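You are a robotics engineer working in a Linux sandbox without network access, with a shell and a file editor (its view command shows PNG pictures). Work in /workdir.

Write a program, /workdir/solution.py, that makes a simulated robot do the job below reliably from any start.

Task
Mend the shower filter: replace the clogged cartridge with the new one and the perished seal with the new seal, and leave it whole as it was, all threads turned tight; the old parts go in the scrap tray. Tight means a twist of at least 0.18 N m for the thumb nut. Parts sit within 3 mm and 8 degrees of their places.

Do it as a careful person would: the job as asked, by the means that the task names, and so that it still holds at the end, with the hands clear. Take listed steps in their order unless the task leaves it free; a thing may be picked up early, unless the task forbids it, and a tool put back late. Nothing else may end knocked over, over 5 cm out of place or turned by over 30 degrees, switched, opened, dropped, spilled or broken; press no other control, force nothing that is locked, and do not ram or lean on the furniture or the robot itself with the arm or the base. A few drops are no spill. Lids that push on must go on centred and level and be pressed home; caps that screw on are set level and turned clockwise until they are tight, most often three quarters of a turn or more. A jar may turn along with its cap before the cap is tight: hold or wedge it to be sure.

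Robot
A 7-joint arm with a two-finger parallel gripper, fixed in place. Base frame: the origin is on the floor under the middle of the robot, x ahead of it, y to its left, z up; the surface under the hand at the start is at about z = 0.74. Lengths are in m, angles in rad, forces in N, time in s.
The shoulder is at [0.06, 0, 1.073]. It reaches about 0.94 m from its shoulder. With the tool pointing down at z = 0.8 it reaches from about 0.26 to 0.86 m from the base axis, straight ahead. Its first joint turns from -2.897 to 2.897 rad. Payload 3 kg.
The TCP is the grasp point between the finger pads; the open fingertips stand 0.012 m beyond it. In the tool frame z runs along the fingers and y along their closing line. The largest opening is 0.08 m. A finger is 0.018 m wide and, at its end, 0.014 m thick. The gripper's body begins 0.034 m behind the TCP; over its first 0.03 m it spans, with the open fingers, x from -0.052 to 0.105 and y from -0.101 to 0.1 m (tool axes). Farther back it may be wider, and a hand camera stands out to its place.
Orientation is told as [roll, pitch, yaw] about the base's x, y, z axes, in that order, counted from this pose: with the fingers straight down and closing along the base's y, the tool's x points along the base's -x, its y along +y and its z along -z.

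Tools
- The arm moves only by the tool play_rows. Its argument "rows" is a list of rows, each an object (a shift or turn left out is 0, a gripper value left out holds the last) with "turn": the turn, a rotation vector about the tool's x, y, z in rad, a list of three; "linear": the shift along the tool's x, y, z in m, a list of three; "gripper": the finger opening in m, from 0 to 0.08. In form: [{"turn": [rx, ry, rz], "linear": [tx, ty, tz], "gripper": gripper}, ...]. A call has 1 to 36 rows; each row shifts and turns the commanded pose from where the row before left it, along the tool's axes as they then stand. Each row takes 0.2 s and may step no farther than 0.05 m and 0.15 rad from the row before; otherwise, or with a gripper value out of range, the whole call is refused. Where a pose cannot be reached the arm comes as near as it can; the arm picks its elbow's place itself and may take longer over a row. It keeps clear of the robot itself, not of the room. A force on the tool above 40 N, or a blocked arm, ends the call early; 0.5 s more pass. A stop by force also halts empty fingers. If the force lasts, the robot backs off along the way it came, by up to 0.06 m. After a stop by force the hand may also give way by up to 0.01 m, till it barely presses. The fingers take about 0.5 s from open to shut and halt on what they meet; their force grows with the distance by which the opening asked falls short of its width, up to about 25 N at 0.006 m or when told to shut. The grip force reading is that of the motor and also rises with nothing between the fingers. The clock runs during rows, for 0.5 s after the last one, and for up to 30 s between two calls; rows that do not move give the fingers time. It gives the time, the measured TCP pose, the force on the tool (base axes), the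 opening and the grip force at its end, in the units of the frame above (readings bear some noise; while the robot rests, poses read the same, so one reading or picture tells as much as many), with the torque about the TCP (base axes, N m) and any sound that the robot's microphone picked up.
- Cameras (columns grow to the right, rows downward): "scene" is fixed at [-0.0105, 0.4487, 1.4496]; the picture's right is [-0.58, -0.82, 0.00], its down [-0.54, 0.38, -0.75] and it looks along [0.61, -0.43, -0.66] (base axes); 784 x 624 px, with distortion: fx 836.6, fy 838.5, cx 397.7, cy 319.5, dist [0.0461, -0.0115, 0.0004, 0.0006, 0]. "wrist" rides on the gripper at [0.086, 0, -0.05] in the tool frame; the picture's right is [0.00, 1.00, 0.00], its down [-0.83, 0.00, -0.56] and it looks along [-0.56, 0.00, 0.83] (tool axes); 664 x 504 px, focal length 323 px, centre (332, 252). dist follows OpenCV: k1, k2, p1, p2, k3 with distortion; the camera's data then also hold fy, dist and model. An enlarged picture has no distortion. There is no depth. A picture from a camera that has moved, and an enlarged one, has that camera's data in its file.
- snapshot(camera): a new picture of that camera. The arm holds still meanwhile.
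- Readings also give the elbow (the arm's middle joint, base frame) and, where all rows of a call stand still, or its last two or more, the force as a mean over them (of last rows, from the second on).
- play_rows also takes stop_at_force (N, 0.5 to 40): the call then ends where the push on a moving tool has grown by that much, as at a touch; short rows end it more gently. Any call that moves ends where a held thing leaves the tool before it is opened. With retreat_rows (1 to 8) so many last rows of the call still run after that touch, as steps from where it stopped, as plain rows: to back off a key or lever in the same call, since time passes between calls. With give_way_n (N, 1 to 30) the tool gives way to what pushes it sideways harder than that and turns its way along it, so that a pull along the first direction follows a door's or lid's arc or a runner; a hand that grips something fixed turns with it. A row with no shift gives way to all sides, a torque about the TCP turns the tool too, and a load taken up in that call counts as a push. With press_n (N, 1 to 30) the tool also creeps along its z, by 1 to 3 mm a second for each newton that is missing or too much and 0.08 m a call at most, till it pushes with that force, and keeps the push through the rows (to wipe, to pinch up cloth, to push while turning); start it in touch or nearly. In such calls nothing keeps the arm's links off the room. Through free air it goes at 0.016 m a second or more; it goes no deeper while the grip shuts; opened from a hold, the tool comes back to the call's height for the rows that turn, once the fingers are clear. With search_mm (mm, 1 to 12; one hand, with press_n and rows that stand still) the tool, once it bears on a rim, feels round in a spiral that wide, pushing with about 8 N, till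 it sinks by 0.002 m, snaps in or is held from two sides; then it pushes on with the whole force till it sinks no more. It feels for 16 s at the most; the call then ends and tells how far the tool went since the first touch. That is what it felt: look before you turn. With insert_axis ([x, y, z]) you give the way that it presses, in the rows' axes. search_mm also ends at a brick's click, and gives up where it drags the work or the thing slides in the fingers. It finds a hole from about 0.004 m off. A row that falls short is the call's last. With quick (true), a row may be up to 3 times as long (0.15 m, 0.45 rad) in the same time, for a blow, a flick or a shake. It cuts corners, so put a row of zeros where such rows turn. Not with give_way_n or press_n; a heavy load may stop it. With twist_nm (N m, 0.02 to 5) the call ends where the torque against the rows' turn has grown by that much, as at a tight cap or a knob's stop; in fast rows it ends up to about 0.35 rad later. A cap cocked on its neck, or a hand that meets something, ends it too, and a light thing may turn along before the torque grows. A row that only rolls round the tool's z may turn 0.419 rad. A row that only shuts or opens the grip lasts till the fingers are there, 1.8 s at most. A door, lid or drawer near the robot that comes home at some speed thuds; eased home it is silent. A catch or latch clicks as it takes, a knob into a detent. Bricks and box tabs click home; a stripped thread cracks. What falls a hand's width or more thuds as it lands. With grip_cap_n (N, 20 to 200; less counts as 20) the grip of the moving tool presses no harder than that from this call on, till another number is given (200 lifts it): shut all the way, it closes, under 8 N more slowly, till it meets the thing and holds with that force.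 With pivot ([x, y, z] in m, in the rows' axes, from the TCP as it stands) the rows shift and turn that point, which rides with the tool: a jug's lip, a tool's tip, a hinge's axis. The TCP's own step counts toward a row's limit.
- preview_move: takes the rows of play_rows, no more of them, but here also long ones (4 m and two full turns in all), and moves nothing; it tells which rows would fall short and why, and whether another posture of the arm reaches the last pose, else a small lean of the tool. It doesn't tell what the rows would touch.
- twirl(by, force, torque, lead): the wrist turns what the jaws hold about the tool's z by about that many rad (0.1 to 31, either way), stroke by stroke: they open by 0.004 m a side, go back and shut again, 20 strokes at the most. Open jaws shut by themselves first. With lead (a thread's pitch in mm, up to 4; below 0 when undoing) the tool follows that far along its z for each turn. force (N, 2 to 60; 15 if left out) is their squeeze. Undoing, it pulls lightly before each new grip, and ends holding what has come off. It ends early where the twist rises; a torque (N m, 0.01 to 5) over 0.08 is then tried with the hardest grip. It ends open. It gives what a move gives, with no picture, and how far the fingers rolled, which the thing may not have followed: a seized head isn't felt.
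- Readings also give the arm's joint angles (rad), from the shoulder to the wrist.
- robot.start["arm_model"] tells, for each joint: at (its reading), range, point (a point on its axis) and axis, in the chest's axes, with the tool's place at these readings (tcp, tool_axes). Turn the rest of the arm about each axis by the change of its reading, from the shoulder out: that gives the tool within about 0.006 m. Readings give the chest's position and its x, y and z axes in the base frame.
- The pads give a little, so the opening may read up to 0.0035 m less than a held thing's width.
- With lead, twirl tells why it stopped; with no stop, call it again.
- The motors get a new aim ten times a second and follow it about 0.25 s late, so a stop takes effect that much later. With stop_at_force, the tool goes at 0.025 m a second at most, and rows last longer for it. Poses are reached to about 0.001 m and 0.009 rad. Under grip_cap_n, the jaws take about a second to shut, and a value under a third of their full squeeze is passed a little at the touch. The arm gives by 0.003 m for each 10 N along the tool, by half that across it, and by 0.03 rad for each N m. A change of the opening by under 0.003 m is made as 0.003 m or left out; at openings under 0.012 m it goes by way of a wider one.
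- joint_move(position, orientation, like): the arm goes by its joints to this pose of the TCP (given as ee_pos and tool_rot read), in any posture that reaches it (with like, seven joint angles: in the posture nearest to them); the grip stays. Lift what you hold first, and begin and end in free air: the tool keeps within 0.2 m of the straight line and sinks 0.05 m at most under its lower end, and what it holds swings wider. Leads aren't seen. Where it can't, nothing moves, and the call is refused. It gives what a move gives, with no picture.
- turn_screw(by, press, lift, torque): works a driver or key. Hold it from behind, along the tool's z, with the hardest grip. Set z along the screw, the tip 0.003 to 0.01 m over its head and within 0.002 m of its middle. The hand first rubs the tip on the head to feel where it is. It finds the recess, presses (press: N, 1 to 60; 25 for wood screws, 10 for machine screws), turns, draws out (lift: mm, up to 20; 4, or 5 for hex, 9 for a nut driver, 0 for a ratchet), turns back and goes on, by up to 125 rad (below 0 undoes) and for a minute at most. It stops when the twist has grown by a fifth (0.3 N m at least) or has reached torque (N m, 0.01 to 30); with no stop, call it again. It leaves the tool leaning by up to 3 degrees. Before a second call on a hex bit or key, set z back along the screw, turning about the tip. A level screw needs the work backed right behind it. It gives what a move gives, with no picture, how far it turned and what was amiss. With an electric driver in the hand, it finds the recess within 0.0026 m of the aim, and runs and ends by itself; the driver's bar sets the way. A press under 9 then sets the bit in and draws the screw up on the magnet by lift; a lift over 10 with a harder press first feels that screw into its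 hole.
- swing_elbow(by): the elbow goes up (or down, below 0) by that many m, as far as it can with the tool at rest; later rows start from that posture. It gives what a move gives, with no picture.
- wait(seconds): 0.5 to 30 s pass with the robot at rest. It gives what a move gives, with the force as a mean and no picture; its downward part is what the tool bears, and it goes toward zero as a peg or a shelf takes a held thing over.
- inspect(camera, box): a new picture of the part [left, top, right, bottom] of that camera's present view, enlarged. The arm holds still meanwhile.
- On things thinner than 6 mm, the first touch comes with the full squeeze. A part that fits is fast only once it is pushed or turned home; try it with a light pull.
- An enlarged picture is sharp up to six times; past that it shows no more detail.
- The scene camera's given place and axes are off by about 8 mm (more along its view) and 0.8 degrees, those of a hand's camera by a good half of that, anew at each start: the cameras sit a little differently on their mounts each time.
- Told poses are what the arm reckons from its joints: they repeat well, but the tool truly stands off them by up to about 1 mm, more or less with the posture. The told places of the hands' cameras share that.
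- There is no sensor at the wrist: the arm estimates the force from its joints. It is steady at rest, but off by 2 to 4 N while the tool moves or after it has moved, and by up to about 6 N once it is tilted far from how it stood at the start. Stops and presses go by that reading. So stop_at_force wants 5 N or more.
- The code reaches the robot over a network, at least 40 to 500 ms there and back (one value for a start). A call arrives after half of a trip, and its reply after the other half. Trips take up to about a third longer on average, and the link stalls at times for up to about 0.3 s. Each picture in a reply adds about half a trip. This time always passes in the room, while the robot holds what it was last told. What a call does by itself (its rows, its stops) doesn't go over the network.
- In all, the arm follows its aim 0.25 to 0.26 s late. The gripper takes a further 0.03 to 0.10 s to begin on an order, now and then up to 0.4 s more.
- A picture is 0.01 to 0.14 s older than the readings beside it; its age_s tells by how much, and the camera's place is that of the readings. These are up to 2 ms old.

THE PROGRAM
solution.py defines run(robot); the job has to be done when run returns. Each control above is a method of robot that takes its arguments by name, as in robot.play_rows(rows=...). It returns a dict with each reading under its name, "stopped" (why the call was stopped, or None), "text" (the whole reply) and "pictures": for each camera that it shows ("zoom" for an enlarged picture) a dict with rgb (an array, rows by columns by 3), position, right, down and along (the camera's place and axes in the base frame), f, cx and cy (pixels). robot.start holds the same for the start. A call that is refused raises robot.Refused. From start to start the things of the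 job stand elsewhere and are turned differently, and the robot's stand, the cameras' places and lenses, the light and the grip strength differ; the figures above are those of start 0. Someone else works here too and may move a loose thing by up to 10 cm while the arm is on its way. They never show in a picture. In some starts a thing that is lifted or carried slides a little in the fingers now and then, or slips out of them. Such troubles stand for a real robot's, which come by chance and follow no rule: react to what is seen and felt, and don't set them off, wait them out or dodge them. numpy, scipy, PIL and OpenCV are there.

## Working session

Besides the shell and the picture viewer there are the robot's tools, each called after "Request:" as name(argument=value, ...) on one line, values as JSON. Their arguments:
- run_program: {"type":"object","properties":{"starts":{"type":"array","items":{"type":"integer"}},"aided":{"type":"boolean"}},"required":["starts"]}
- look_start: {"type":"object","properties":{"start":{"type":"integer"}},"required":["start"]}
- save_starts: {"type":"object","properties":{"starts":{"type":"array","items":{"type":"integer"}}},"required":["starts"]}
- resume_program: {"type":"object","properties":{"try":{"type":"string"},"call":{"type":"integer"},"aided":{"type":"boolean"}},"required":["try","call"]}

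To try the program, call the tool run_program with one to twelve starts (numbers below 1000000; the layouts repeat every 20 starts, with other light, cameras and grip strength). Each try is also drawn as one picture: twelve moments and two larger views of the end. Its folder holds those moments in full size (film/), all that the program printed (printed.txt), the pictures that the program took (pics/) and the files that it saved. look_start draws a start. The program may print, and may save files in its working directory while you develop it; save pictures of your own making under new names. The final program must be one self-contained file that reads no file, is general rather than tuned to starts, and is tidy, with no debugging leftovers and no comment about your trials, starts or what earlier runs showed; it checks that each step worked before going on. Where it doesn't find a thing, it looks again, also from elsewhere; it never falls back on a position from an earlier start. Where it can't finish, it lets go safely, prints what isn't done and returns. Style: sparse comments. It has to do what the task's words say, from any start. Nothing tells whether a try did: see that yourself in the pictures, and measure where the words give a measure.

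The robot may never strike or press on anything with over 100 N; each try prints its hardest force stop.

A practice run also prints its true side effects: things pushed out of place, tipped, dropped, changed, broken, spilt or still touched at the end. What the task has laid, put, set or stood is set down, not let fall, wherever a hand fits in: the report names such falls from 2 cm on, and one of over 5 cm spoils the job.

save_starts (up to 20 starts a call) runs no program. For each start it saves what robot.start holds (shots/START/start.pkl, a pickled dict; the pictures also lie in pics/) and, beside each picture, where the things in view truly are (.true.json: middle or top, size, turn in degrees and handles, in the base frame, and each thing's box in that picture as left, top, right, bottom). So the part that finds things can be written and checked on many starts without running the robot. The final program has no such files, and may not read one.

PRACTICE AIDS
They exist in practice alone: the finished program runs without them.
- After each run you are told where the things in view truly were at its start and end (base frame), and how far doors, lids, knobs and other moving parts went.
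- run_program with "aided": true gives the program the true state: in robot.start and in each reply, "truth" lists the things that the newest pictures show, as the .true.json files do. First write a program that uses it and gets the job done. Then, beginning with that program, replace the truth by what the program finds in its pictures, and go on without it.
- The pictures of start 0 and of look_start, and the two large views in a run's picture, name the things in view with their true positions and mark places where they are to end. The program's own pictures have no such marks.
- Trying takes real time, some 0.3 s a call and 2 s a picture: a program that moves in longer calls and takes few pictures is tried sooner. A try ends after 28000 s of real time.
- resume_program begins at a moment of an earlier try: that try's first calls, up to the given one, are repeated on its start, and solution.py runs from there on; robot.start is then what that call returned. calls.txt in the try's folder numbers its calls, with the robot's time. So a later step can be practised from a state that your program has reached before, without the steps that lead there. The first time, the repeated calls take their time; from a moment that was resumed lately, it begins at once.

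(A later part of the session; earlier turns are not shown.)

```bash
cd /workdir && cat src/b_arm.py
```

```text
class Trouble(Exception):
    """A step cannot be done."""


class Dropped(Exception):
    """The part has left the fingers."""


def azimuth(point):
    return float(np.arctan2(point[1], point[0]))


def tool(yaw, lean=(0.0, 0.0)):
    return turn(yaw * UP) @ TOOL_DOWN @ turn([lean[0], lean[1], 0.0])


def yaw_and_lean(rot, position):
    """Inverse of `tool`, with the yaw on the branch that the last joint reaches."""
    z = rot[:, 2]
    swing = turn(unit(np.cross(-UP, z)) * angle_between(-UP, z))
    level = swing.T @ rot
    middle = azimuth(position) + 0.78
    yaw = middle + (np.arctan2(-level[1, 0], -level[0, 0]) - middle + np.pi) % (2 * np.pi) - np.pi
    return yaw, Rotation.from_matrix(level.T @ rot).as_rotvec()[:2]


def stretch(position, rot):
    """The share of its length that the arm needs for a pose."""
    wrist = position - 0.207 * rot[:, 2] - [0.06, 0.0, 1.073]
    wrist -= 0.088 * unit(wrist - (wrist @ rot[:, 2]) * rot[:, 2])
    return float(np.linalg.norm(wrist)) / 0.719


def reachable(position, rot):
    return (stretch(position, rot) < 0.993 and np.hypot(*position[:2]) > 0.3
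            and -1.75 < yaw_and_lean(rot, position)[0] - azimuth(position) < 3.3)


def box(x, y, z, spacing=0.008):
    axes = [np.linspace(a, b, int((b - a) / spacing) + 2 if b > a else 1) for a, b in (x, y, z)]
    return np.stack(np.meshgrid(*axes), -1).reshape(-1, 3)


def finger(opening, side):
    inner = opening / 2
    points = np.vstack([box((-0.009, 0.009), (inner, inner + thick), (z, z), 0.005)
                        for z, thick in ((TIP, 0.014), (-0.005, 0.015), (-0.02, 0.022), (-PALM, 0.028))])
    return points * [1, side, 1]


HAND_BODY = np.vstack([box((-0.052, 0.045), (-0.101, 0.101), (-PALM, -PALM)),
                       box((0.045, 0.108), (-0.03, 0.03), (-PALM, -PALM)),
                       box((-0.052, -0.052), (-0.101, 0.101), (-0.11, -PALM), 0.02),
                       box((0.12, 0.12), (-0.03, 0.03), (-0.09, -0.05), 0.015),
                       box((-0.065, 0.065), (-0.065, 0.065), (-0.3, -0.12), 0.03)])


def hand_points(opening):
    return np.vstack([finger(opening, 1), finger(opening, -1), HAND_BODY])


class Arm:
    """Moves by absolute poses. Rows are relative to the commanded pose, of which `aim` keeps track."""

    def __init__(self, robot):
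        self.robot = robot
        self.loaded = False
        self.read(robot.start)
        self.resync()

    def read(self, reply):
        self.reply = reply
        self.position = np.array(reply['ee_pos'], float)
        self.rot = Rotation.from_euler('xyz', reply['tool_rot']).as_matrix() @ TOOL_DOWN
        self.opening, self.squeeze = reply['opening'], reply['grip_force']

    def resync(self):
        self.aim, self.aim_rot, self.checks = self.position.copy(), self.rot.copy(), 0

    @property
    def yaw(self):
        return yaw_and_lean(self.aim_rot, self.aim)[0]

    def play(self, rows, **options):
        """Plays rows; tells whether a touch or a twist ended them."""
        self.read(self.robot.play_rows(rows=rows, **options))
        stopped = self.reply['stopped']
        if stopped or 'press_n' in options:
            self.resync()
        if self.loaded and (self.opening < 0.005 or self.squeeze < 1 or 'left the tool' in (stopped or '')):
            self.loaded = False
            raise Dropped()
        return bool(stopped)

    def rows_through(self, path, speed, eased):
        """Rows along a path of (x, y, z, yaw, lean x, lean y), from the present aim on."""
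        yaw, lean = yaw_and_lean(self.aim_rot, self.aim)
        path = np.vstack([np.r_[self.aim, yaw, lean], path])
        steps = np.diff(path, axis=0)
        rate = min(0.135, 0.05 + 0.7 * speed)
        length = np.maximum(np.linalg.norm(steps[:, :3], axis=1) / (0.2 * speed),
                            (np.abs(steps[:, 3]) + np.linalg.norm(steps[:, 4:], axis=1)) / rate)
        length = np.r_[0, np.cumsum(length + 1e-9)]
        ramp = min(3, int(length[-1] / 2) + 1) if eased else 0
        count = int(np.ceil(length[-1])) + ramp
        pace = np.minimum(np.minimum(np.arange(count), np.arange(count)[::-1]) + 1, ramp + 1)
        marks = np.r_[0, np.cumsum(pace)] * length[-1] / pace.sum()
        poses = np.column_stack([np.interp(marks, length, column) for column in path.T])
        rots = [tool(p[3], p[4:]) for p in poses]
        rows = [{'linear': (a.T @ d).tolist(), 'turn': Rotation.from_matrix(a.T @ b).as_rotvec().tolist()}
                for a, b, d in zip(rots, rots[1:], np.diff(poses[:, :3], axis=0))]
        return rows, poses[-1, :3], rots[-1]

    def follow(self, path, speed, touch=None, opening=None):
        """Follows a path; tells whether something stopped it."""
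        rows, end, end_rot = self.rows_through(path, speed, eased=not touch)
        if opening is not None:
            rows[0]['gripper'] = float(opening)
        moves = np.linalg.norm(end - self.aim) > 3 * MM
        for first in range(0, len(rows), 36):
            if self.play(rows[first:first + 36], **({'stop_at_force': touch} if touch else {})):
                return True
            if 'out of reach' in self.reply['text']:
                self.resync()
                raise Trouble('a pose is out of reach')
        self.aim, self.aim_rot = end, end_rot
        if moves:
            self.checks += 1
            gain = 1 if np.linalg.norm(self.position - end) > 2 * MM else 1 / min(self.checks + 0.3, 3)
            self.aim = end + gain * (self.position - end)
            self.aim_rot = end_rot @ turn(gain * Rotation.from_matrix(end_rot.T @ self.rot).as_rotvec())
        return False

    def move(self, position, rot=None, speed=0.08, touch=None, opening=None):
        yaw, lean = yaw_and_lean(self.aim_rot if rot is None else rot, position)
        return self.follow([np.r_[position, yaw, lean]], speed, touch, opening)

    def feel(self, position, rot=None, force=6.0, speed=0.02):
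        """Goes slowly to a place; tells whether it met something. A touch counts once it repeats."""
        way = unit(position - self.aim)
        last = None
        for _ in range(8):
            if not self.move(position, rot, speed, touch=force):
                return False
            if last is not None and np.linalg.norm(self.position - last) < 1.2 * MM:
                break
            last = self.position
            self.move(self.aim - 1.5 * MM * way, speed=0.02)
        return True

    def grip(self, opening):
        self.loaded = False
        self.play([{'gripper': float(opening)}, {}])
        self.resync()

    def spin(self, angle, rise=0.0, rate=0.4, **options):
        """Turns about the tool's axis, anticlockwise from above, while rising."""
        count = int(abs(angle) / rate) + 1
        stopped = self.play([{'turn': [0, 0, -angle / count], 'linear': [0, 0, -rise / count]}] * count, **options)
        self.resync()
        return stopped

    def shift(self, depth):
        """Moves the commanded pose along the tool's axis, even against what stops the tool."""
        self.play([{'linear': [0, 0, depth / 2]}] * 2)
        self.resync()

    def wring(self, depth, force):
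        """Goes down while turning, until it pushes with that force."""
        self.move(self.aim - depth * UP, turn(-40 * depth * UP) @ self.aim_rot, speed=0.01, touch=force)

    def twist(self):
        """The torque that resists a clockwise turn."""
        return self.reply['ft_torque'][2]


class Eyes:
    """Takes pictures, with the fingers masked out."""

    def __init__(self, robot, arm):
        self.robot, self.arm, self.mount = robot, arm, np.zeros(6)
        view = View(robot.start['pictures']['wrist'])
        self.place, self.axes = (view.origin - arm.position) @ arm.rot, arm.rot.T @ view.axes
        self.focal, self.size = view.focal[0], np.array(view.rgb.shape[1::-1])

    def look(self, centre=None, radius=0.0):
        """The hand camera's view, enlarged around a place if one is given."""
        arm = self.arm
        if centre is None:
            picture = self.robot.snapshot(camera='wrist')['pictures']['wrist']
        else:
            ray = ((centre - arm.position) @ arm.rot - self.place) @ self.axes
            scale = self.focal / max(ray[2], 0.03)
            half = self.size / 2 * np.clip(2 * radius * scale / self.size[1], 0.2, 0.95)
            middle = np.clip(ray[:2] * scale + self.size / 2, half, self.size - half)
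            corners = np.rint(np.r_[middle - half, middle + half]).astype(int).tolist()
            picture = self.robot.inspect(camera='wrist', box=corners)['pictures']['zoom']
        view = View(picture, self.mount)
        for side in (-1, 1):
            view.hide((finger(arm.opening, side) * [1.15, 1, 1.1]) @ arm.rot.T + arm.position)
        return view

    def scene(self):
        view = View(self.robot.snapshot(camera='scene')['pictures']['scene'])
        view.hide(hand_points(self.arm.opening) @ self.arm.rot.T + self.arm.position)
        return view


class Bench:
    """A map of the table: free wood, and the heights of what stands on it."""

    CELL, CORNER, CELLS = 0.0025, np.array([0.05, -0.75]), (480, 680)

    def __init__(self):
        self.xy = np.stack(np.meshgrid(*(np.arange(n) for n in self.CELLS), indexing='ij'), -1) * self.CELL + self.CORNER
        self.level = 0.74
        self.plate = self.tray = self.scrap = None
        self.top = np.ones(self.CELLS, bool)
        self.clutter = np.zeros(self.CELLS, np.float32)

    def read(self, image, points):
        cell = np.clip(np.rint((np.asarray(points)[..., :2] - self.CORNER) / self.CELL).astype(int), 0,
                       np.array(self.CELLS) - 1)
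        return image[cell[..., 0], cell[..., 1]]

    def distance(self, region):
        """For each cell of a region, how far its border is."""
        return cv2.distanceTransform(region.astype(np.uint8), cv2.DIST_L2, 5) * self.CELL

    def survey(self, views):
        points = np.dstack([self.xy, np.full(self.CELLS, self.level)])
        wood, bright = np.zeros(self.CELLS, bool), np.zeros(self.CELLS, bool)
        for view in views:
            uv = view.project(points)
            wood |= sample(view.mask(WOOD) * view.clear, uv) > 0.9
            bright |= sample(view.hsv[2] * view.clear, uv) > 0.6 * view.light
        for rectangle in (self.plate, self.tray, self.scrap):
            wood |= rectangle.inset(self.xy) > -0.025
        wood = cv2.morphologyEx(wood.astype(np.uint8), cv2.MORPH_CLOSE, disc(2))
        _, labels = cv2.connectedComponents(cv2.morphologyEx(wood, cv2.MORPH_OPEN, disc(6)))
        self.top = labels == self.read(labels, self.plate.xy)
        unknown = cv2.morphologyEx((bright & ~self.top).astype(np.uint8), cv2.MORPH_OPEN, disc(5)) > 0
        self.clutter = (unknown * np.minimum(0.03 + 2.5 * self.distance(~self.top), 0.27)).astype(np.float32)

    def near_top(self, xy, reach):
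        return any(self.read(self.top, xy[:2] + reach * share * heading(a)[:2])
                   for share in (0, 0.5, 1) for a in np.arange(0, 6, np.pi / 4))

    def free_spots(self, room, near):
        """Pairs of a bare place on the table and how awkward it is."""
        bare = self.distance(self.top & (room.grown[0] < self.level + MM))[::6, ::6].ravel()
        xy = self.xy[::6, ::6].reshape(-1, 2)
        radius = np.linalg.norm(xy, axis=1)
        cost = (0.05 * np.linalg.norm(xy - near[:2], axis=1) + 0.2 * np.maximum(0.1 - bare, 0)
                + 0.3 * np.maximum(np.abs(radius - 0.56) - 0.14, 0))
        return [(xy[i], cost[i]) for i in np.argsort(cost + (bare < 0.04))[:25]]

    def ground(self, xy):
        if self.plate.inset(xy) > 0:
            return self.level + PLATE_TOP
        trays = [r for r in (self.tray, self.scrap) if r is not None]
        return self.level + (TRAY_FLOOR if any(r.inset(xy) > 0 for r in trays) else 0.0)

    def heights(self, things):
        """Heights above the floor of the fixtures and of the given (shape, pose) pairs."""
        image = self.clutter.copy()

        def add(region, height):
            image[region] = np.maximum(image[region], height)

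        for tray, rim in ((self.tray, TRAY_RIM), (self.scrap, SCRAP_RIM)):
            if tray is not None:
                inset = tray.inset(self.xy)
                add(inset > 0, TRAY_FLOOR)
                add((inset > -0.003) & (inset < 0.007), rim)
        local = self.plate.local(self.xy)
        radius = np.linalg.norm(local, axis=-1)
        add(self.plate.inset(self.xy) > 0, PLATE_TOP)
        add((radius < 0.034) | (np.abs(local) < [0.062, 0.014]).all(-1), PORT_TOP)
        add(radius < 0.024, BLOCK_TOP)
        add(radius < 0.008, ROD_TOP)
        for shape, pose in things:
            outline = (shape_points(shape, pose)[:, :2] - self.CORNER) / self.CELL
            hull = cv2.convexHull(np.rint(outline[:, ::-1]).astype(np.int32))
            region = cv2.fillConvexPoly(np.zeros(self.CELLS, np.uint8), hull, 1) > 0
            add(region, pose.centre[2] + shape.half_height(-pose.axis) - self.level)
        return image + np.float32(self.level)


def shape_points(shape, pose):
    a = np.linspace(0, 2 * np.pi, 20, endpoint=False)
    ring = shape.radius * np.column_stack([np.cos(a), np.sin(a), 0 * a])
    points = np.vstack([ring + z * shape.height * UP for z in (-0.5, 0, 0.5)]
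                       + [0.5 * ring + z * shape.height * UP for z in (-0.5, 0.5)])
    return points @ frame(pose.axis).T + pose.centre


class Room:
    """Tells how much room the hand has among the things on the table."""

    MARGINS = (0, 1, 2, 3, 5, 8)

    def __init__(self, bench, things):
        self.bench = bench
        heights = bench.heights(things)
        self.grown = [cv2.dilate(heights, disc(m)) for m in self.MARGINS]

    def margin(self, points, position, rot):
        """The sideways gap around these tool points, up to 0.02 m; negative if they meet something."""
        points = points @ rot.T + position
        gap = -0.01
        for cells, heights in zip(self.MARGINS, self.grown):
            if np.any(points[:, 2] < self.bench.read(heights, points) + 0.3 * MM):
                break
            gap = cells * self.bench.CELL
        return gap

    def lowest(self, points, xy, rot):
        """The tool's height at which these points just clear what is under and near them."""
        points = points @ rot.T + at(xy, 0)
        return float(np.max(self.bench.read(self.grown[-1], points) - points[:, 2]))
```

```bash
cd /workdir && sed -n 1,345p src/c_job.py
```

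```text
@dataclass(eq=False)
class Part:
    name: str
    shape: Shape
    seat: float  # its underside above the table, when it is in the filter
    hold: float  # the TCP above its underside
    soft: bool = False
    pose: Pose = None

    @property
    def gape(self):
        return min(2 * self.shape.radius + 0.014, 0.08)


LOOKOUTS = (((0.42, 0.10), 0.0), ((0.45, 0.22), 0.6), ((0.47, -0.10), -0.5))
YAWS = np.arange(-1.6, 3.1, 0.2)
LEANS = np.radians(np.arange(-25, 51, 5))
HOVER = 0.045
STROKE_FROM, STROKE = -1.4, 4.2
LEAD = PITCH * STROKE / (2 * np.pi)
THREAD = 7 * MM
BEARING_DOWN = 6 * MM  # presses the filter on the table, so that it does not turn with the nut
TIGHT = 0.26
SURE = 0.45


class Job:
    def __init__(self, robot):
        self.robot, self.arm, self.bench = robot, Arm(robot), Bench()
        self.eyes = Eyes(robot, self.arm)
        self.nut = Part('thumb nut', NUT, 0.140, 0.0135)
        self.cover = Part('cover', COVER, 0.045, 0.080)
        self.old_seal = Part('perished seal', seal(GREY), 0.131, 0.0135)
        self.new_seal = Part('new seal', seal(RED), 0.131, 0.0135, soft=True)
        self.old_cartridge = Part('clogged cartridge', cartridge(BROWN), 0.089, 0.0355)
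        self.new_cartridge = Part('new cartridge', cartridge(WHITE), 0.089, 0.0355)
        self.stack = [self.old_cartridge, self.cover, self.old_seal, self.nut]
        self.parts = self.stack + [self.new_cartridge, self.new_seal]
        self.held = self.in_hand = None

    # What stands where

    def on_rod(self, part, rise=0.0):
        return Pose(at(self.bench.plate.xy, self.bench.level + part.seat + part.shape.height / 2 + rise), UP)

    def resting(self, part, xy, axis=UP):
        return Pose(at(xy, self.bench.ground(xy) + part.shape.half_height(axis)), axis)

    def set_plate(self, plate):
        self.bench.plate = plate
        for part in self.stack:
            part.pose = Pose(at(plate.xy, (part.pose or self.on_rod(part)).centre[2]), UP)

    def others(self, part):
        return [p for p in self.parts if p.pose is not None and p is not part and p is not self.held]

    def room(self, without=None):
        return Room(self.bench, [(p.shape, p.pose) for p in self.others(without)])

    def held_pose(self):
        arm = self.arm
        return Pose(arm.position + arm.rot @ self.in_hand.centre, arm.rot @ self.in_hand.axis)

    def slant(self):
        """The angle between the held part and the fingers."""
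        return self.held.shape.tilt(-self.in_hand.axis)

    def moving_points(self, opening):
        held = [shape_points(self.held.shape, self.in_hand)] if self.held else []
        return np.vstack([hand_points(opening)] + held)

    # Looking

    def look(self):
        view = self.eyes.look()
        if self.held:
            view.hide(shape_points(self.held.shape, self.held_pose()))
        return view

    def look_at(self, part, centre, margin=0.02):
        """A close view of a part, with the parts in front of it masked out."""
        view = self.eyes.look(centre, part.shape.size + margin)
        for other in self.others(part) if part not in self.stack + [self.held] else []:
            if np.linalg.norm(other.pose.centre - view.origin) < np.linalg.norm(centre - view.origin):
                view.hide(shape_points(other.shape, other.pose))
        return view

    def survey(self):
        """Finds everything, and calibrates the hand's camera on the filter."""
        arm, bench = self.arm, self.bench
        arm.move(at(arm.aim, bench.level + 0.36), speed=0.15, opening=0.08)
        for shift in ((0, 0), (0.05, 0.08), (-0.03, -0.12), (0.1, 0)):
            views = []
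            for xy, yaw in LOOKOUTS:
                arm.move(at(np.add(xy, shift), bench.level + 0.36), tool(yaw), speed=0.2, opening=0.08)
                views.append(self.look())
            plate = find_filter(views, bench.level)
            if plate is not None and self.measure_filter(plate, views) and self.find_trays(views):
                break
        else:
            raise Trouble('the filter and the trays were not found')
        bench.survey(views)
        for part in (self.new_cartridge, self.new_seal):
            part.pose = next(iter(self.candidates(part, views[2])), None)

    def measure_filter(self, plate, views):
        arm, bench, close = self.arm, self.bench, []
        for yaw, height in ((2.9, 0.26), (1.4, 0.195), (0.0, 0.26), (STROKE_FROM, 0.195)):
            arm.move(at(plate.xy, bench.level + height), tool(azimuth(plate.xy) + yaw), speed=0.2)
            close.append(self.look())
        views += close
        _, plate, level = calibrate(views, plate, bench.level, 0.004)
        whole = Pose(at(plate.xy, level + WHOLE_MIDDLE), UP)
        if min(fit_shape(WHOLE, whole, [view], np.zeros(6), reach=0.002).score for view in close) < 0.4:
            return False
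        touch = self.old_seal.seat + TIP
        arm.move(at(plate.xy, level + 0.195), opening=self.nut.gape)
        if arm.feel(at(plate.xy, level + touch + 0.005)) or not arm.feel(at(plate.xy, level + touch - 0.006), speed=0.006):
            arm.move(at(plate.xy, level + 0.26))
            return False
        level = arm.position[2] - touch
        arm.move(at(plate.xy, level + 0.195))
        self.eyes.mount, plate, bench.level = calibrate(views, plate, level, 0.0002)
        self.set_plate(plate)
        return True

    def find_trays(self, views):
        bench = self.bench
        bench.tray, green = find_rectangle(views, TRAY_SIZE, bench.level + 0.008, [GREEN], bench.plate.xy, 0.45)
        bench.scrap, metal = find_rectangle(views, SCRAP_SIZE, bench.level + SCRAP_RIM, [METAL], bench.plate.xy, 0.45)
        return min(green, metal) > 0.35

    def check_plate(self):
        """Measures anew where the filter stands; tells how far it has moved."""
        bench, old = self.bench, self.bench.plate
        for attempt in range(3):
            view = self.look()
            plate, share = fit_plate(old, bench.level, view)
            if share < 0.55:
                rough = find_rectangle([view], PLATE_SIZE, bench.level + PLATE_TOP, [DARK], old.xy, 0.12)[0]
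                plate, share = max((plate, share), fit_plate(rough, bench.level, view, 0.012), key=lambda f: f[1])
            if share > SURE:
                self.set_plate(plate)
                return apart(plate.xy, old.xy)
            self.travel(at(old.xy, bench.level + 0.28), tool(azimuth(old.xy) + 1.3 * attempt))
        raise Trouble('the filter is not to be seen')

    def check_scrap(self):
        bench, old = self.bench, self.bench.scrap
        scrap, score = find_rectangle([self.look()], SCRAP_SIZE, bench.level + SCRAP_RIM, [METAL], old.xy, 0.12)
        if score < 0.3:
            scrap, score = find_rectangle([self.eyes.scene()], SCRAP_SIZE, bench.level + SCRAP_RIM, [METAL], old.xy, 0.12)
        if score > 0.3:
            bench.scrap = scrap
        return apart(bench.scrap.xy, old.xy)

    def axes_at_rest(self, part):
        ends = 1 if part.shape.reversible else 2
        return [UP, -UP][:ends] + [heading(a) for a in np.arange(0, ends * np.pi, np.pi / 8)]

    def candidates(self, part, view):
        """Where a loose part may lie by one view, the likeliest place first."""
        shape, bench, found = part.shape, self.bench, []
        for other in self.others(part):
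            view.hide(shape_points(other.shape, other.pose))
        for spot in blobs(view, shape.colour, bench.level + shape.height / 2):
            guesses = [slide_shape(shape, self.resting(part, spot, axis), view, 0.02 + shape.size)
                       for axis in self.axes_at_rest(part)] if bench.near_top(spot, 0.03 + shape.height) else []
            for other in self.others(part):
                guesses = [g for g in guesses if apart(g.centre, other.pose.centre) > other.shape.radius]
            found += sorted((g for g in guesses if g.score > 0.1), key=lambda g: -g.score - 0.15 * g.axis[2])[:1]
        return sorted(found, key=lambda g: -g.score)

    def refine(self, part, guess, views):
        """Fits a part that rests as guessed."""
        rough = slide_shape(part.shape, guess, views[-1], 0.015)
        lying = abs(guess.axis[2]) < 0.9
        slack = np.array([0.005, 0.005, 0.0003, 0, 0, 0.2 * lying])
        pose = max((fit_shape(part.shape, start, views, slack) for start in (guess, rough)), key=lambda p: p.score)
        return pose if rough.score > 0.15 else Pose(guess.centre, guess.axis)

    def examine(self, part, spot):
        """Looks at a place from two sides; the part's pose there, or None."""
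        shape, views = part.shape, []
        for position, rot in self.viewpoints(spot, 2):
            self.travel(position, rot, 0.08)
            views.append(self.look_at(part, spot, 0.045))
        if not views:
            return None
        guesses = [slide_shape(shape, self.resting(part, spot, axis), view, 0.04)
                   for axis in self.axes_at_rest(part) for view in views]
        guesses = sorted(guesses, key=lambda g: -g.score)[:6]
        fits = [self.refine(part, self.resting(part, g.centre, g.axis), views) for g in guesses]
        best = max(fits, key=lambda p: p.score)
        for guess in guesses[:3] if best.score < 0.75 else []:
            free = fit_shape(shape, guess, views, np.array([0.01] * 3 + [0.3] * 3), reach=0.008)
            if free.score > best.score + 0.15 and guess.score > 0.15:
                best = free
        if best.score < SURE:
            return None
        if part is self.nut:
            facing = max(views, key=lambda v: abs(unit(v.origin - best.centre) @ best.axis))
            towards = best.axis * np.sign((facing.origin - best.centre) @ best.axis)
            best.axis = -towards if hole_contrast(shape, best, facing) > 0.3 else towards
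        return best

    def seated(self, part):
        """Looks whether a part is on the rod; how far above its seat, or None."""
        seat = self.on_rod(part)
        self.travel(at(seat.centre, self.bench.level + ROD_TOP + HOVER), tool(azimuth(seat.centre)), 0.08)
        self.check_plate()
        view = self.eyes.look(seat.centre, part.shape.size + 0.02)
        slack = np.array([0.001, 0.001, 0.005, 0.02, 0.02, 0])
        rises = np.arange(0, ROD_TOP - part.seat + THREAD / 2, THREAD)[[0, 1, -2, -1]]
        pose = max((fit_shape(part.shape, self.on_rod(part, rise), [view], slack) for rise in set(rises)),
                   key=lambda p: p.score)
        return pose.centre[2] - seat.centre[2] if pose.score > SURE else None

    def search(self, part, near):
        """Finds a part that is not where it was."""
        self.stack = [p for p in self.stack if p is not part]
        part.pose, tried = None, []
        rise = self.seated(part) if apart(near, self.bench.plate.xy) < 0.03 else None
        if rise is not None:
            part.pose = self.on_rod(part, rise)
            self.stack.append(part)
            return
        lookouts = self.viewpoints(at(near, self.bench.level), 2, height=0.22)
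        lookouts += [(at(xy, self.bench.level + 0.36), tool(yaw + twist)) for twist in (0, 2.6) for xy, yaw in LOOKOUTS]
        for position, rot in lookouts:
            self.travel(position, rot, 0.08)
            for guess in self.candidates(part, self.look())[:3]:
                if sum(apart(guess.centre, spot) < 0.02 for spot in tried) < 2:
                    tried.append(guess.centre)
                    part.pose = self.examine(part, guess.centre)
                    if part.pose is not None:
                        return
        raise Trouble(f'the {part.name} was not found')

    def check_grasp(self):
        """Measures how the held part sits in the fingers."""
        arm, part, known = self.arm, self.held, self.held_pose()
        view = self.look_at(part, known.centre, 0.012)
        best = fit_shape(part.shape, known, [view], np.array([1e-5, 0.0005, 0.003, 0.01, 0.02, 0]), arm.rot)
        slack = np.array([0.003, 0.0005, 0.004, 0.02, 0.1, 0])
        if best.score < 0.7:
            for slide, swing in product((0, 0.006, 0.012), (-0.4, -0.2, 0, 0.2, 0.4)):
                spin = turn(swing * arm.rot[:, 1])
                start = Pose(arm.position + spin @ (known.centre - arm.position) + slide * arm.rot[:, 2], spin @ known.axis)
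                fit = fit_shape(part.shape, start, [view], slack, arm.rot)
                best = fit if fit.score > best.score + 0.1 else best
        if best.score > 0.35:
            self.in_hand = Pose((best.centre - arm.position) @ arm.rot, best.axis @ arm.rot, best.score)

    # Planning and moving

    def sightline(self, room, centre, position, rot):
        """Whether the hand's camera sees a place from a pose."""
        eye = position + rot @ self.eyes.place
        line = centre + np.outer(np.linspace(0.15, 1, 20), eye - centre)
        return room.margin(line, np.zeros(3), np.eye(3)) >= 0

    def viewpoints(self, spot, count, height=0.09):
        """Poses that see a place from different sides."""
        room, points, options, chosen = self.room(), hand_points(0.08), [], []
        for yaw, back in product(YAWS, (0.0, 0.05, 0.1, 0.2)):
            rot = tool(azimuth(spot) + yaw)
            xy = spot[:2] - back * unit(spot[:2]) * np.sign(np.hypot(*spot[:2]) - 0.5)
            position = at(xy, max(spot[2] + height + back / 2, room.lowest(points, xy, rot) + 0.02))
            ray = unit(((spot - position) @ rot - self.eyes.place) @ self.eyes.axes)
            if reachable(position, rot) and ray[2] > 0.88:
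                hidden = not self.sightline(room, spot + 0.005 * UP, position, rot)
                options.append((yaw, position, rot, 0.1 * abs(yaw) + 3 * back + 2 * position[2] + hidden))
        for _ in range(count if options else 0):
            chosen.append(min(options, key=lambda o: o[3] + sum(max(0, 1.5 - abs(o[0] - c[0])) for c in chosen)))
        return [option[1:3] for option in chosen]

    def travel(self, position, rot, opening=None):
        """Goes to a pose over whatever stands on the way; keeps a held part low."""
        arm, room = self.arm, self.room()
        opening = None if self.held else opening
        points = self.moving_points(max(arm.opening, opening or 0))
        start, end = (np.hstack([p, *yaw_and_lean(r, p)]) for p, r in ((arm.aim, arm.aim_rot), (position, rot)))
        count = int(max(apart(start, end) / 0.01, np.abs(end - start)[3:].max() / 0.08)) + 2
        path = np.linspace(start, end, count)
        floor = np.array([room.lowest(points, p, tool(p[3], p[4:])) for p in path]) + 0.015
        if self.held:
            floor = np.maximum(floor, self.bench.level + 0.03 + np.max(points[:, 2]))
            steps = np.abs(np.subtract.outer(np.arange(count), np.arange(count)))
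            path[:, 2] = np.max(floor - 2 * apart(start, end) / count * np.maximum(steps - 1, 0), axis=1)
        else:
            path[:, 2] = np.maximum(path[:, 2], floor.max() + 0.005)
        if opening is not None and abs(opening - arm.opening) > 3 * MM:
            arm.follow(path[:1], 0.12)
        else:
            opening = None
        if arm.follow(np.vstack([path, end]), 0.07 if self.held else 0.16, opening=opening):
            raise Trouble('the arm met something on its way')

    def plan_grasp(self, part, upright):
        """A pose and an opening from which the fingers close across the part."""
        shape, pose, room = part.shape, part.pose, self.room(part)
        body, options = shape_points(shape, pose), []
        standing = abs(pose.axis[2]) > 0.97
        yaws = azimuth(pose.centre) + YAWS if standing else azimuth(pose.axis) + np.array([0, np.pi])
        leans = LEANS if not standing or upright and pose.axis[2] < 0 else [0.0]
        for yaw, lean, opening in product(yaws, leans, (part.gape, 2 * shape.radius + 0.007)):
            rot = tool(yaw, (0, lean))
            end = pose.axis * np.sign(-rot[:, 2] @ pose.axis + 1e-6)
            along = part.hold - shape.height / 2 if standing else max(shape.height / 2 - 0.018, 0)
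            position = pose.centre + along * end
            position -= rot[:, 2] * max(0, -PALM + 2 * MM - np.min((body - position) @ rot[:, 2]))
            tips = finger(opening, 1) @ rot.T + position
            position[2] += max(0, body[:, 2].min() + 1.4 * MM - tips[:, 2].min())
            hover = position + HOVER * UP
            if not (reachable(position, rot) and reachable(hover, rot)):
                continue
            axis = (end if shape.reversible else pose.axis) @ rot
            needed = np.arctan2(axis[0], -axis[2])
            cost = 0.004 * abs(lean) + 0.002 * abs(yaw_and_lean(rot, position)[0] - azimuth(position))
            cost += 0.03 * abs(needed - np.clip(needed, LEANS[0], LEANS[-1])) * upright + (part.gape - opening)
            cost += 0.01 * (not self.sightline(room, pose.centre + shape.height / 2 * UP, hover, rot))
            margin = room.margin(hand_points(opening), position, rot) if part not in self.stack else 0.02
            options.append((margin - cost - 0.1 * (margin < 0), position, rot, opening))
        if not options:
            raise Trouble(f'the {part.name} is out of reach')
        return max(options, key=lambda option: option[0])[1:]

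    def levelled(self, yaw):
        """The tool's turn that brings the held part as nearly upright as the hand can lean."""
        axis = self.in_hand.axis
        axis = -axis if self.held.shape.reversible and axis[2] > 0 else axis
        lean = np.arctan2(axis[0], -axis[2])
        return tool(yaw, (0, np.clip(lean, LEANS[0], LEANS[-1]) if abs(lean) > 0.03 else 0.0))

    def plan_release(self, spots, upright):
        """The pose that sets the held part on the best of some (xy, cost) spots."""
        room, points, options = self.room(), self.moving_points(self.held.gape), []
        for (xy, cost), yaw in product(spots, YAWS[::2]):
            rot = self.levelled(azimuth(xy) + yaw) if upright else tool(azimuth(xy) + yaw)
            position = self.resting(self.held, xy, rot @ self.in_hand.axis).centre - rot @ self.in_hand.centre
            if reachable(position, rot) and reachable(position + 2 * HOVER * UP, rot):
                margin = room.margin(points, position + 2 * MM * UP, rot)
```

```bash
cd /workdir && sed -n 346,700p src/c_job.py
```

```text
                options.append((margin - cost - 0.002 * abs(yaw) - 0.1 * (margin < 0), position, rot))
        if not options:
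            raise Trouble(f'there is no place for the {self.held.name}')
        return max(options, key=lambda option: option[0])[1:]

    # Handling

    def close_on(self, part):
        arm = self.arm
        width = 2 * part.shape.radius
        lightly = part.soft and part not in self.stack  # so that the ring's hole stays round
        asked = width - 3.6 * MM if lightly else 0
        for _ in range(6 if lightly else 1):
            arm.grip(asked)
            squeeze, fits = arm.squeeze, -5 * MM < arm.opening - width < 2.5 * MM
            if fits and 2.6 < squeeze < (9 if lightly else np.inf):
                return True
            arm.grip(part.gape)
            asked += 0.1 * MM * np.clip(squeeze - 6, -4, 3)
        return False

    def take_hold(self, part):
        arm = self.arm
        centre = (part.pose.centre - arm.position) @ arm.rot
        self.held, self.in_hand, arm.loaded = part, Pose(centre * [1, 0, 1], part.pose.axis @ arm.rot), True

    def let_go(self):
        part, part.pose = self.held, self.held_pose()
        self.arm.grip(part.gape)
        self.held = None

    def lift_off_rod(self, part):
        self.take_hold(part)
        self.stack.remove(part)
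        clear = self.arm.aim + (ROD_TOP - part.seat + 0.012) * UP
        if self.arm.feel(clear, force=25, speed=0.025):
            raise Trouble(f'the {part.name} is stuck')

    def try_to_pick(self, part, upright):
        arm = self.arm
        if part.pose is None:
            self.search(part, self.bench.tray.xy)
        position, rot, opening = self.plan_grasp(part, upright)
        self.travel(position + HOVER * UP, rot, opening)
        for height in (HOVER, 0):
            expected = part.pose
            if part in self.stack:
                if height and self.check_plate() > 4 * MM:
                    return False
            else:
                found = self.refine(part, expected, [self.look_at(part, expected.centre)])
                if found.score < (SURE if height else 0.3):
                    self.search(part, expected.centre)
                    return False
                part.pose = found
                if apart(found.centre, expected.centre) > (6 * MM if height else 3 * MM):
                    return False
            if height:
                position = position + at(part.pose.centre - expected.centre, 0)
                arm.move(position + HOVER * UP, rot)
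                if arm.feel(position, rot, speed=0.025):
                    arm.move(arm.aim + 1.5 * MM * UP, speed=0.02)
                    if arm.position[2] > position[2] + 4.5 * MM:
                        return False
        if not self.close_on(part):
            return False
        if part in self.stack:
            self.lift_off_rod(part)
        else:
            self.take_hold(part)
            arm.move(arm.aim + 0.02 * UP, speed=0.03)
        return True

    def pick(self, part, upright):
        """Takes a part. If it has to be upright and is not, it is stood up on the table first."""
        for _ in range(10):
            if not self.try_to_pick(part, upright):
                continue
            self.check_grasp()
            if not upright or self.slant() < 0.15:
                return
            self.park(part)
        raise Trouble(f'the {part.name} could not be picked up')

    def set_down(self, position, rot):
        arm = self.arm
        arm.move(position + 0.008 * UP, rot, speed=0.025, touch=8)
        if not arm.feel(position - 0.008 * UP, rot, force=5, speed=0.008):
            arm.feel(position - 0.02 * UP, rot, force=5, speed=0.008)
        self.let_go()

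    def park(self, part):
        """Sets the held part on a free piece of the table."""
        spots = self.bench.free_spots(self.room(), self.arm.aim)
        position, rot = self.plan_release(spots, upright=True)
        self.travel(position + 0.025 * UP, rot)
        self.check_grasp()
        self.set_down(*self.plan_release([(self.held_pose().centre[:2], 0)], upright=True))
        stands, spot = part.shape.tilt(part.pose.axis) < 0.5, part.pose.centre
        part.pose = self.resting(part, spot)
        self.arm.move(self.arm.aim + HOVER * UP)
        found = self.refine(part, part.pose, [self.look_at(part, part.pose.centre)])
        if stands and found.score > SURE:
            part.pose = found
        else:
            self.search(part, spot)
        return True

    def discard(self, part):
        """Sets the held part in the scrap tray."""
        bench = self.bench
        for _ in range(4):
            local = [(x, y) for x in np.arange(-0.04, 0.041, 0.01) for y in (-0.02, -0.01, 0, 0.01, 0.02)]
            spots = [(bench.scrap.world(p), 0.15 * np.hypot(abs(p[0]) - 0.035, p[1])) for p in local]
            spots = [(xy, cost + 0.01 * apart(xy, bench.plate.xy)) for xy, cost in spots]
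            position, rot = self.plan_release(spots, upright=part.shape.half_height(self.held_pose().axis) < 0.03)
            self.travel(position + 0.055 * UP, rot)
            if self.check_scrap() < 0.012:
                break
        self.check_grasp()
        position[2] = self.arm.position[2] + (self.resting(part, position, self.held_pose().axis).centre
                                              - self.held_pose().centre)[2]
        self.set_down(position, rot)
        low = part.pose.centre[2] - part.shape.half_height(part.pose.axis) < bench.level + 0.012
        return low and self.in_scrap(part)

    def in_scrap(self, part):
        return part not in self.stack and self.bench.scrap.inset(part.pose.centre) > part.shape.radius / 2

    def lower_onto_rod(self, part, yaw, depth):
        """Lowers the held part over the rod; tells whether it came to less than `depth` above its seat."""
        arm, bench = self.arm, self.bench
        above = ROD_TOP - part.seat + 0.008

        def place(rise, shift=0.0):
            rot = self.levelled(azimuth(bench.plate.xy) + yaw)
            position = self.on_rod(part, rise).centre - rot @ self.in_hand.centre + shift
            return at(position, max(position[2], bench.level + ROD_TOP - PALM + 1 * MM)), rot

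        def home():
            return self.held_pose().centre[2] < self.on_rod(part, depth).centre[2]

        self.travel(*place(above + 0.008))
        for shift in [0.0, 0.0] + [2 * MM * heading(a) for a in np.arange(4) * np.pi / 2]:
            while self.check_plate() > 4 * MM:
                self.travel(*place(above + 0.008))
            self.check_grasp()
            if self.slant() > 0.15:
                break
            arm.move(*place(above, shift), speed=0.03)
            if not arm.feel(*place(max(above - 0.016, 0), shift), force=5, speed=0.008):
                if not arm.feel(*place(min(0.005, above - 0.016), shift), speed=0.025):
                    arm.feel(*place(-0.003, shift), force=5, speed=0.008)
            if part.soft:
                arm.wring(above, 22)
            elif part is self.nut or not home():
                arm.spin(-1.2, rate=0.08, press_n=5)
            if home():
                return True
            arm.move(at(arm.aim, place(above + 0.008)[0][2]), speed=0.025)
            arm.move(*place(above + 0.008))
        self.park(part)
        return False

    def mount(self, part):
        """Puts the held part on the rod."""
        if not self.lower_onto_rod(part, 0.3, self.leeway(part) + 1.5 * MM):
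            return False
        self.let_go()
        self.search(part, self.bench.plate.xy)
        return self.mounted(part)

    def leeway(self, part):
        """How far above its seat a part may be let go."""
        return ROD_TOP - part.seat - 5 * MM if part.soft else 2.5 * MM

    def rise(self, part):
        return part.pose.centre[2] - self.on_rod(part).centre[2]

    def mounted(self, part):
        return part in self.stack and self.rise(part) < self.leeway(part)

    def grip_on_rod(self, part, yaw, rise):
        arm = self.arm
        for _ in range(6):
            rot = tool(azimuth(self.bench.plate.xy) + yaw)
            place = self.on_rod(part, rise + part.hold - part.shape.height / 2).centre
            if np.linalg.norm(arm.position - place) < 6 * MM:
                arm.spin(azimuth(place) + yaw - arm.yaw)
            else:
                self.travel(place + 0.04 * UP, rot, part.gape)
            if self.check_plate() < 4 * MM and not arm.feel(at(self.bench.plate.xy, place[2]), rot, force=8):
                if self.close_on(part):
                    return
            arm.move(arm.aim + 0.04 * UP)
        raise Trouble(f'the {part.name} could not be gripped')

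    def fit_seal(self):
        """The seal is a tight fit on the rod, so it is pressed home with a firm grip."""
        arm, seal = self.arm, self.new_seal
        self.bring(seal, self.mount, self.mounted)
        for _ in range(4):
            rise = max(self.rise(seal), 0)
            self.grip_on_rod(seal, 0.3, rise + 1 * MM)
            arm.wring(rise + 0.012, 28)
            arm.grip(seal.gape)
            self.search(seal, self.bench.plate.xy)
            if seal not in self.stack:
                break
            if self.rise(seal) < 2 * MM:
                return
        raise Trouble('the new seal does not go home')

    def bring(self, part, deliver, arrived, upright=True):
        """Takes a part and delivers it, finding it again if it slips."""
        for _ in range(8):
            try:
                if self.held is not part:
                    self.pick(part, upright)
                if deliver(part):
                    return
            except Dropped:
                self.recover(part)
                if arrived(part):
                    return
        raise Trouble(f'the {part.name} could not be put in its place')

    def recover(self, part):
        spot, self.held = self.held_pose().centre, None
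        self.arm.grip(0.08)
        self.robot.wait(seconds=2)
        self.search(part, spot)

    # The thumb nut

    def unscrew(self):
        arm, nut = self.arm, self.nut
        for stroke in range(24):
            self.grip_on_rod(self.nut, STROKE_FROM, min(stroke * LEAD, THREAD))
            if stroke == 0:
                arm.shift(BEARING_DOWN)
            arm.spin(STROKE, LEAD + BEARING_DOWN * (stroke == 0), rate=0.3)
            rise = min((stroke + 1) * LEAD, THREAD)
            nut.pose = self.on_rod(nut, rise)
            if rise == THREAD:
                self.take_hold(nut)
                if not arm.move(arm.aim + 0.014 * UP, speed=0.01, touch=5):
                    self.stack.remove(nut)
                    return
                self.held = None
            arm.grip(nut.gape)
        raise Trouble('the thumb nut does not come off')

    def take_off_nut(self):
        try:
            self.unscrew()
        except Dropped:
            self.recover(self.nut)
        if self.held or self.nut in self.stack:
            self.bring(self.nut, self.park, self.parked, upright=False)

    def parked(self, part):
        return part not in self.stack and apart(part.pose.centre, self.bench.plate.xy) > 0.04

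    def start_thread(self, nut):
        if not self.lower_onto_rod(nut, STROKE_FROM + STROKE, THREAD + 2 * MM):
            return False
        self.let_go()
        self.stack.append(nut)
        return True

    def tightening_stroke(self, rise):
        """Turns the nut in steps, short ones once it resists. Tells whether it got tight."""
        arm, twists, turned = self.arm, [], 0.0
        self.grip_on_rod(self.nut, STROKE_FROM + STROKE, rise)
        arm.shift(BEARING_DOWN)
        while turned < STROKE - 0.1 and sum(twists[-6:]) < 6 * TIGHT:
            step = 0.08 if max(twists[-3:], default=0) > 0.17 else 0.35
            arm.spin(-step, -LEAD * step / STROKE)
            twists.append(arm.twist())
            turned += step
        arm.shift(-BEARING_DOWN)
        arm.grip(self.nut.gape)
        return sum(twists[-6:]) >= 6 * TIGHT

    def tighten(self):
        if not any(self.tightening_stroke(max(THREAD - stroke * LEAD, 0)) for stroke in range(16)):
            raise Trouble('the thumb nut does not get tight')
        rise = self.seated(self.nut)
        if rise is None or rise > 2.5 * MM:
            raise Trouble('the thumb nut binds before it is home')

    def put_on_nut(self):
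        self.bring(self.nut, self.start_thread, lambda nut: nut in self.stack)
        self.tighten()

    # The job

    def steps(self):
        return [
            ('finding the parts', self.survey),
            ('taking off the thumb nut', self.take_off_nut),
            ('scrapping the perished seal', lambda: self.bring(self.old_seal, self.discard, self.in_scrap, False)),
            ('taking off the cover', lambda: self.bring(self.cover, self.park, self.parked, False)),
            ('scrapping the clogged cartridge', lambda: self.bring(self.old_cartridge, self.discard, self.in_scrap, False)),
            ('fitting the new cartridge', lambda: self.bring(self.new_cartridge, self.mount, self.mounted)),
            ('putting back the cover', lambda: self.bring(self.cover, self.mount, self.mounted)),
            ('fitting the new seal', self.fit_seal),
            ('screwing the thumb nut tight', self.put_on_nut),
        ]

    def withdraw(self):
        """Sets down what the hand still holds and lifts it clear."""
        arm = self.arm
        try:
            if self.held:
                self.park(self.held)
        except (Trouble, Dropped, self.robot.Refused):
            arm.loaded = False
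            arm.feel(at(arm.aim, self.bench.level + TIP))
        arm.grip(min(arm.opening + 0.014, 0.08))
        arm.move(at(arm.aim, max(arm.aim[2], self.bench.level + 0.25)))


def run(robot):
    job = Job(robot)
    steps = job.steps()
    try:
        while steps:
            steps[0][1]()
            steps.pop(0)
    except (Trouble, robot.Refused) as trouble:
        print(f'Stopped: {trouble}. Not done: {", ".join(name for name, _ in steps)}.')
    try:
        job.withdraw()
    except (Trouble, robot.Refused) as trouble:
        print(f'The hand is not clear: {trouble}.')
```

```bash
cd /workdir && cat src/z_dev.py dev/ed.py dev/lg.sh dev/hl.sh; ls runs | tail -20; nproc
```

```text
# ---- development hook
import time as _time, traceback as _tb, pickle as _pk
np.set_printoptions(precision=4, suppress=True, linewidth=200)
_S = dict(n=0, depth=0, f=None, truth={}, job=None, t=0)


def _log(*a):
    _S['f'].write('  ' * _S['depth'] + ' '.join(str(x) for x in a) + '\n')
    _S['f'].flush()


def _fmt(x):
    if isinstance(x, Part): return x.name
    if isinstance(x, Pose): return f'P({x.centre} ax{np.round(x.axis, 2)} s{x.score:.2f})'
    if isinstance(x, Rectangle): return f'R({x.xy} {np.degrees(x.yaw):.1f})'
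    if isinstance(x, np.ndarray): return f'rot{np.round(np.hstack(yaw_and_lean(x, [1, 0.1])), 2)}' if x.shape == (3, 3) else str(x)
    if isinstance(x, (list, tuple)): return '[' + ','.join(_fmt(y) for y in x[:6]) + ']'
    if isinstance(x, (float, np.floating)): return f'{x:.4f}'
    if isinstance(x, View): return f'v{getattr(x, "n", "")}'
    if callable(x) or isinstance(x, Shape): return '_'
    return str(x)


def _true(name):
    t = _S['truth'].get(name)
    return f"TRUE {t['centre']} yaw{t['yaw']} tilt{t['tilt']} {t['foot_top_z']} @{t['n']}" if t else ''


_NAMES = {'cover': 'filter cover'}


def _trace(owner, name, enter=True):
    fn = globals()[name] if owner is None else getattr(owner, name)

    def wrapped(*a, **k):
        args = a if owner is None else a[1:]
        head = name + '(' + ', '.join(_fmt(x) for x in args) + ')'
        if enter: _log('>', head); _S['depth'] += 1
        try:
            r = fn(*a, **k)
        except BaseException as e:
            if enter: _S['depth'] -= 1
            _log('!', name, repr(e)); raise
        if enter: _S['depth'] -= 1
        extra, job = '', _S['job']
        part = next((x for x in args if isinstance(x, Part)), None)
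        if name == 'check_grasp':
            part = job.held; extra = f'in_hand {_fmt(job.in_hand)} world {_fmt(job.held_pose())}'
        if name in ('check_plate', 'measure_filter'): extra = f"{_fmt(job.bench.plate)} {_true('filter head')}"
        if name == 'measure_filter': extra += f' level {job.bench.level:.4f} mount {job.eyes.mount}'
        if name in ('check_scrap', 'find_trays'): extra = f"{_fmt(job.bench.scrap)} {_true('scrap tray')}"
        if name == 'search': extra = _fmt(part.pose)
        if part and name in ('refine', 'check_grasp', 'examine', 'seated', 'search', 'candidates'): extra += ' ' + _true(_NAMES.get(part.name, part.name))
        if r is not None or extra or not enter: _log('<', name if enter else head[:90], '=', _fmt(r), extra)
        return r
    if owner is None: globals()[name] = wrapped
    else: setattr(owner, name, wrapped)


for _n in ('survey measure_filter examine seated search try_to_pick pick set_down park discard lower_onto_rod mount bring '
           'tightening_stroke fit_seal start_thread recover unscrew tighten withdraw travel grip_on_rod lift_off_rod').split():
    _trace(Job, _n)
for _n in 'find_trays check_plate check_scrap candidates refine check_grasp plan_grasp'.split():
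    _trace(Job, _n, False)
for _n in 'fit_plate find_filter hole_contrast'.split():
    _trace(None, _n, False)
_job_init, _view_init = Job.__init__, View.__init__


_RESUME = None
_steps = Job.steps


def _plain(x):
    if isinstance(x, Pose): return ('Pose', x.centre, x.axis, x.score)
    if isinstance(x, Rectangle): return ('Rectangle', x.xy, x.yaw, x.size)
    return x


def _rich(x):
    return globals()[x[0]](*x[1:]) if isinstance(x, tuple) and isinstance(x[0], str) else x


def _checkpoint(job, step):
    import zlib
    d = dict(step=step, eyes={k: v for k, v in vars(job.eyes).items() if k not in ('robot', 'arm')},
             bench={k: _plain(v) for k, v in vars(job.bench).items() if k != 'xy'},
             parts={p.name: _plain(p.pose) for p in job.parts}, stack=[p.name for p in job.stack])
    open(f'ck_{_S["n"]}.bin', 'wb').write(zlib.compress(_pk.dumps(d)))
    _log('CHECKPOINT', _S['n'], step)


def _st(self):
    def wrap(i, fn):
        return lambda: (_checkpoint(self, i), fn())
    return [(n, wrap(i, fn)) for i, (n, fn) in enumerate(_steps(self))][_S.get('step', 0):_S.get('last', 99)]


Job.steps = _st


def _ji(self, robot):
    import zlib, base64
    if _RESUME:
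        robot.start = dict(robot._r.wait(seconds=0.5), pictures=robot._r.snapshot(camera='wrist')['pictures'])
        _S['n'] = _RESUME[0] + 2
    _S['job'] = self; _job_init(self, robot)
    if _RESUME:
        d = _pk.loads(zlib.decompress(base64.b64decode(_RESUME[1])))
        _S['step'], _S['last'] = d['step'], _RESUME[2]
        vars(self.eyes).update(d['eyes']); vars(self.bench).update({k: _rich(v) for k, v in d['bench'].items()})
        for p in self.parts: p.pose = _rich(d['parts'][p.name])
        self.stack = [next(p for p in self.parts if p.name == n) for n in d['stack']]


def _vi(self, *a, **k):
    _view_init(self, *a, **k); self.n = _S['n']


Job.__init__, View.__init__ = _ji, _vi


class _Robot:
    def __init__(self, robot):
        self._r, self.start, self.Refused = robot, robot.start, robot.Refused

    def __getattr__(self, name):
        def call(**k):
            r = getattr(self._r, name)(**k)
            _S['n'] += 1
            if r.get('pictures'):
                for t in r.get('truth', []): _S['truth'][t['name']] = dict(t, n=_S['n'])
            opts = {a: b for a, b in k.items() if a != 'rows'}
            if 'ee_pos' in r:
                extra = [l for l in r['text'].split('\n') if not l.startswith(('time', 'ee_pos', 'tool_rot', 'force:', 'ft_t', 'opening', 'grip_f', 'joint', 'elbow', 'chest', 'mean f', 'force stops', 'stops so'))]
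                _log(f"#{_S['n']} {len(k.get('rows', []))}r {opts or ''} t={r['time']} p={r['ee_pos']} r={r['tool_rot']} F={r['force']} Tz={r['ft_torque'][2]} o={r['opening']} g={r['grip_force']}", *[e[:110] for e in extra])
            else:
                _log(f"#{_S['n']} {name} {opts}")
            return r
        return call


_run = run


def run(robot):
    _S['f'] = open('log.txt', 'w')
    t0 = _time.process_time()
    try:
        _run(_Robot(robot))
    except Exception:
        _log(_tb.format_exc()); print(_tb.format_exc()[-700:])
    _log('cpu', _time.process_time() - t0)
    job = _S['job']
    _pk.dump(dict(mount=job.eyes.mount, level=job.bench.level), open('state.pkl', 'wb'))
def edit(name, *pairs):
    f=f'/workdir/src/{name}.py'; s=open(f).read()
    for a,b in zip(pairs[::2],pairs[1::2]):
        assert s.count(a)==1,(s.count(a),a)
        s=s.replace(a,b)
    open(f,'w').write(s)
#!/bin/bash
# lg.sh run_start from to [width]: log between two call numbers
awk -v a=$2 -v b=$3 '{ if (match($0,/#[0-9]+ /)) n=substr($0,RSTART+1,RLENGTH-2)+0; if (n>=a && n<=b) print }' /workdir/runs/$1/log.txt | grep -v '> travel\|fit_plate' | sed "s/  */ /g; s/stops so far: [0-9]*, the hardest at [0-9]* N//; s/'stop_at_force'/saf/; s/stopped: force on the tool changed by as much as was asked/TOUCH/; s/, /,/g" | cut -c1-${4:-200}
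#!/bin/bash
# high-level log: hl.sh run from to [width]
/workdir/dev/lg.sh $1 $2 $3 400 | grep -v 'inspect\|snapshot\|check_plate\|grip_on_rod\|> try_to\|> pick\|> lift_off\|> seated\|> set_down\|< refine(.*s0.00),\[v[0-9]*,v' | awk '!/^ *#/ || /left the tool|thud|40 N|reach|blocked/' | sed 's/ ax\[/ [/g; s/world P([^)]*)//; s/ s0.00)/)/g; s/< check_grasp() = None/grasp/; s/yaw[-0-9.]* //; s/\[0\.[0-9]*,[01]\.[0-9]*\] @/@/' | cut -c1-${4:-170}
013_start3
014_start2
014_start3
015_start3
016_start3
017_start3
018_start3
019_start3
020_start3
021_start3
022_start3
023_start3
024_start2
025_start3
026_start3
027_start2
028_start1
028_start2
028_start3
028_start4
2
```

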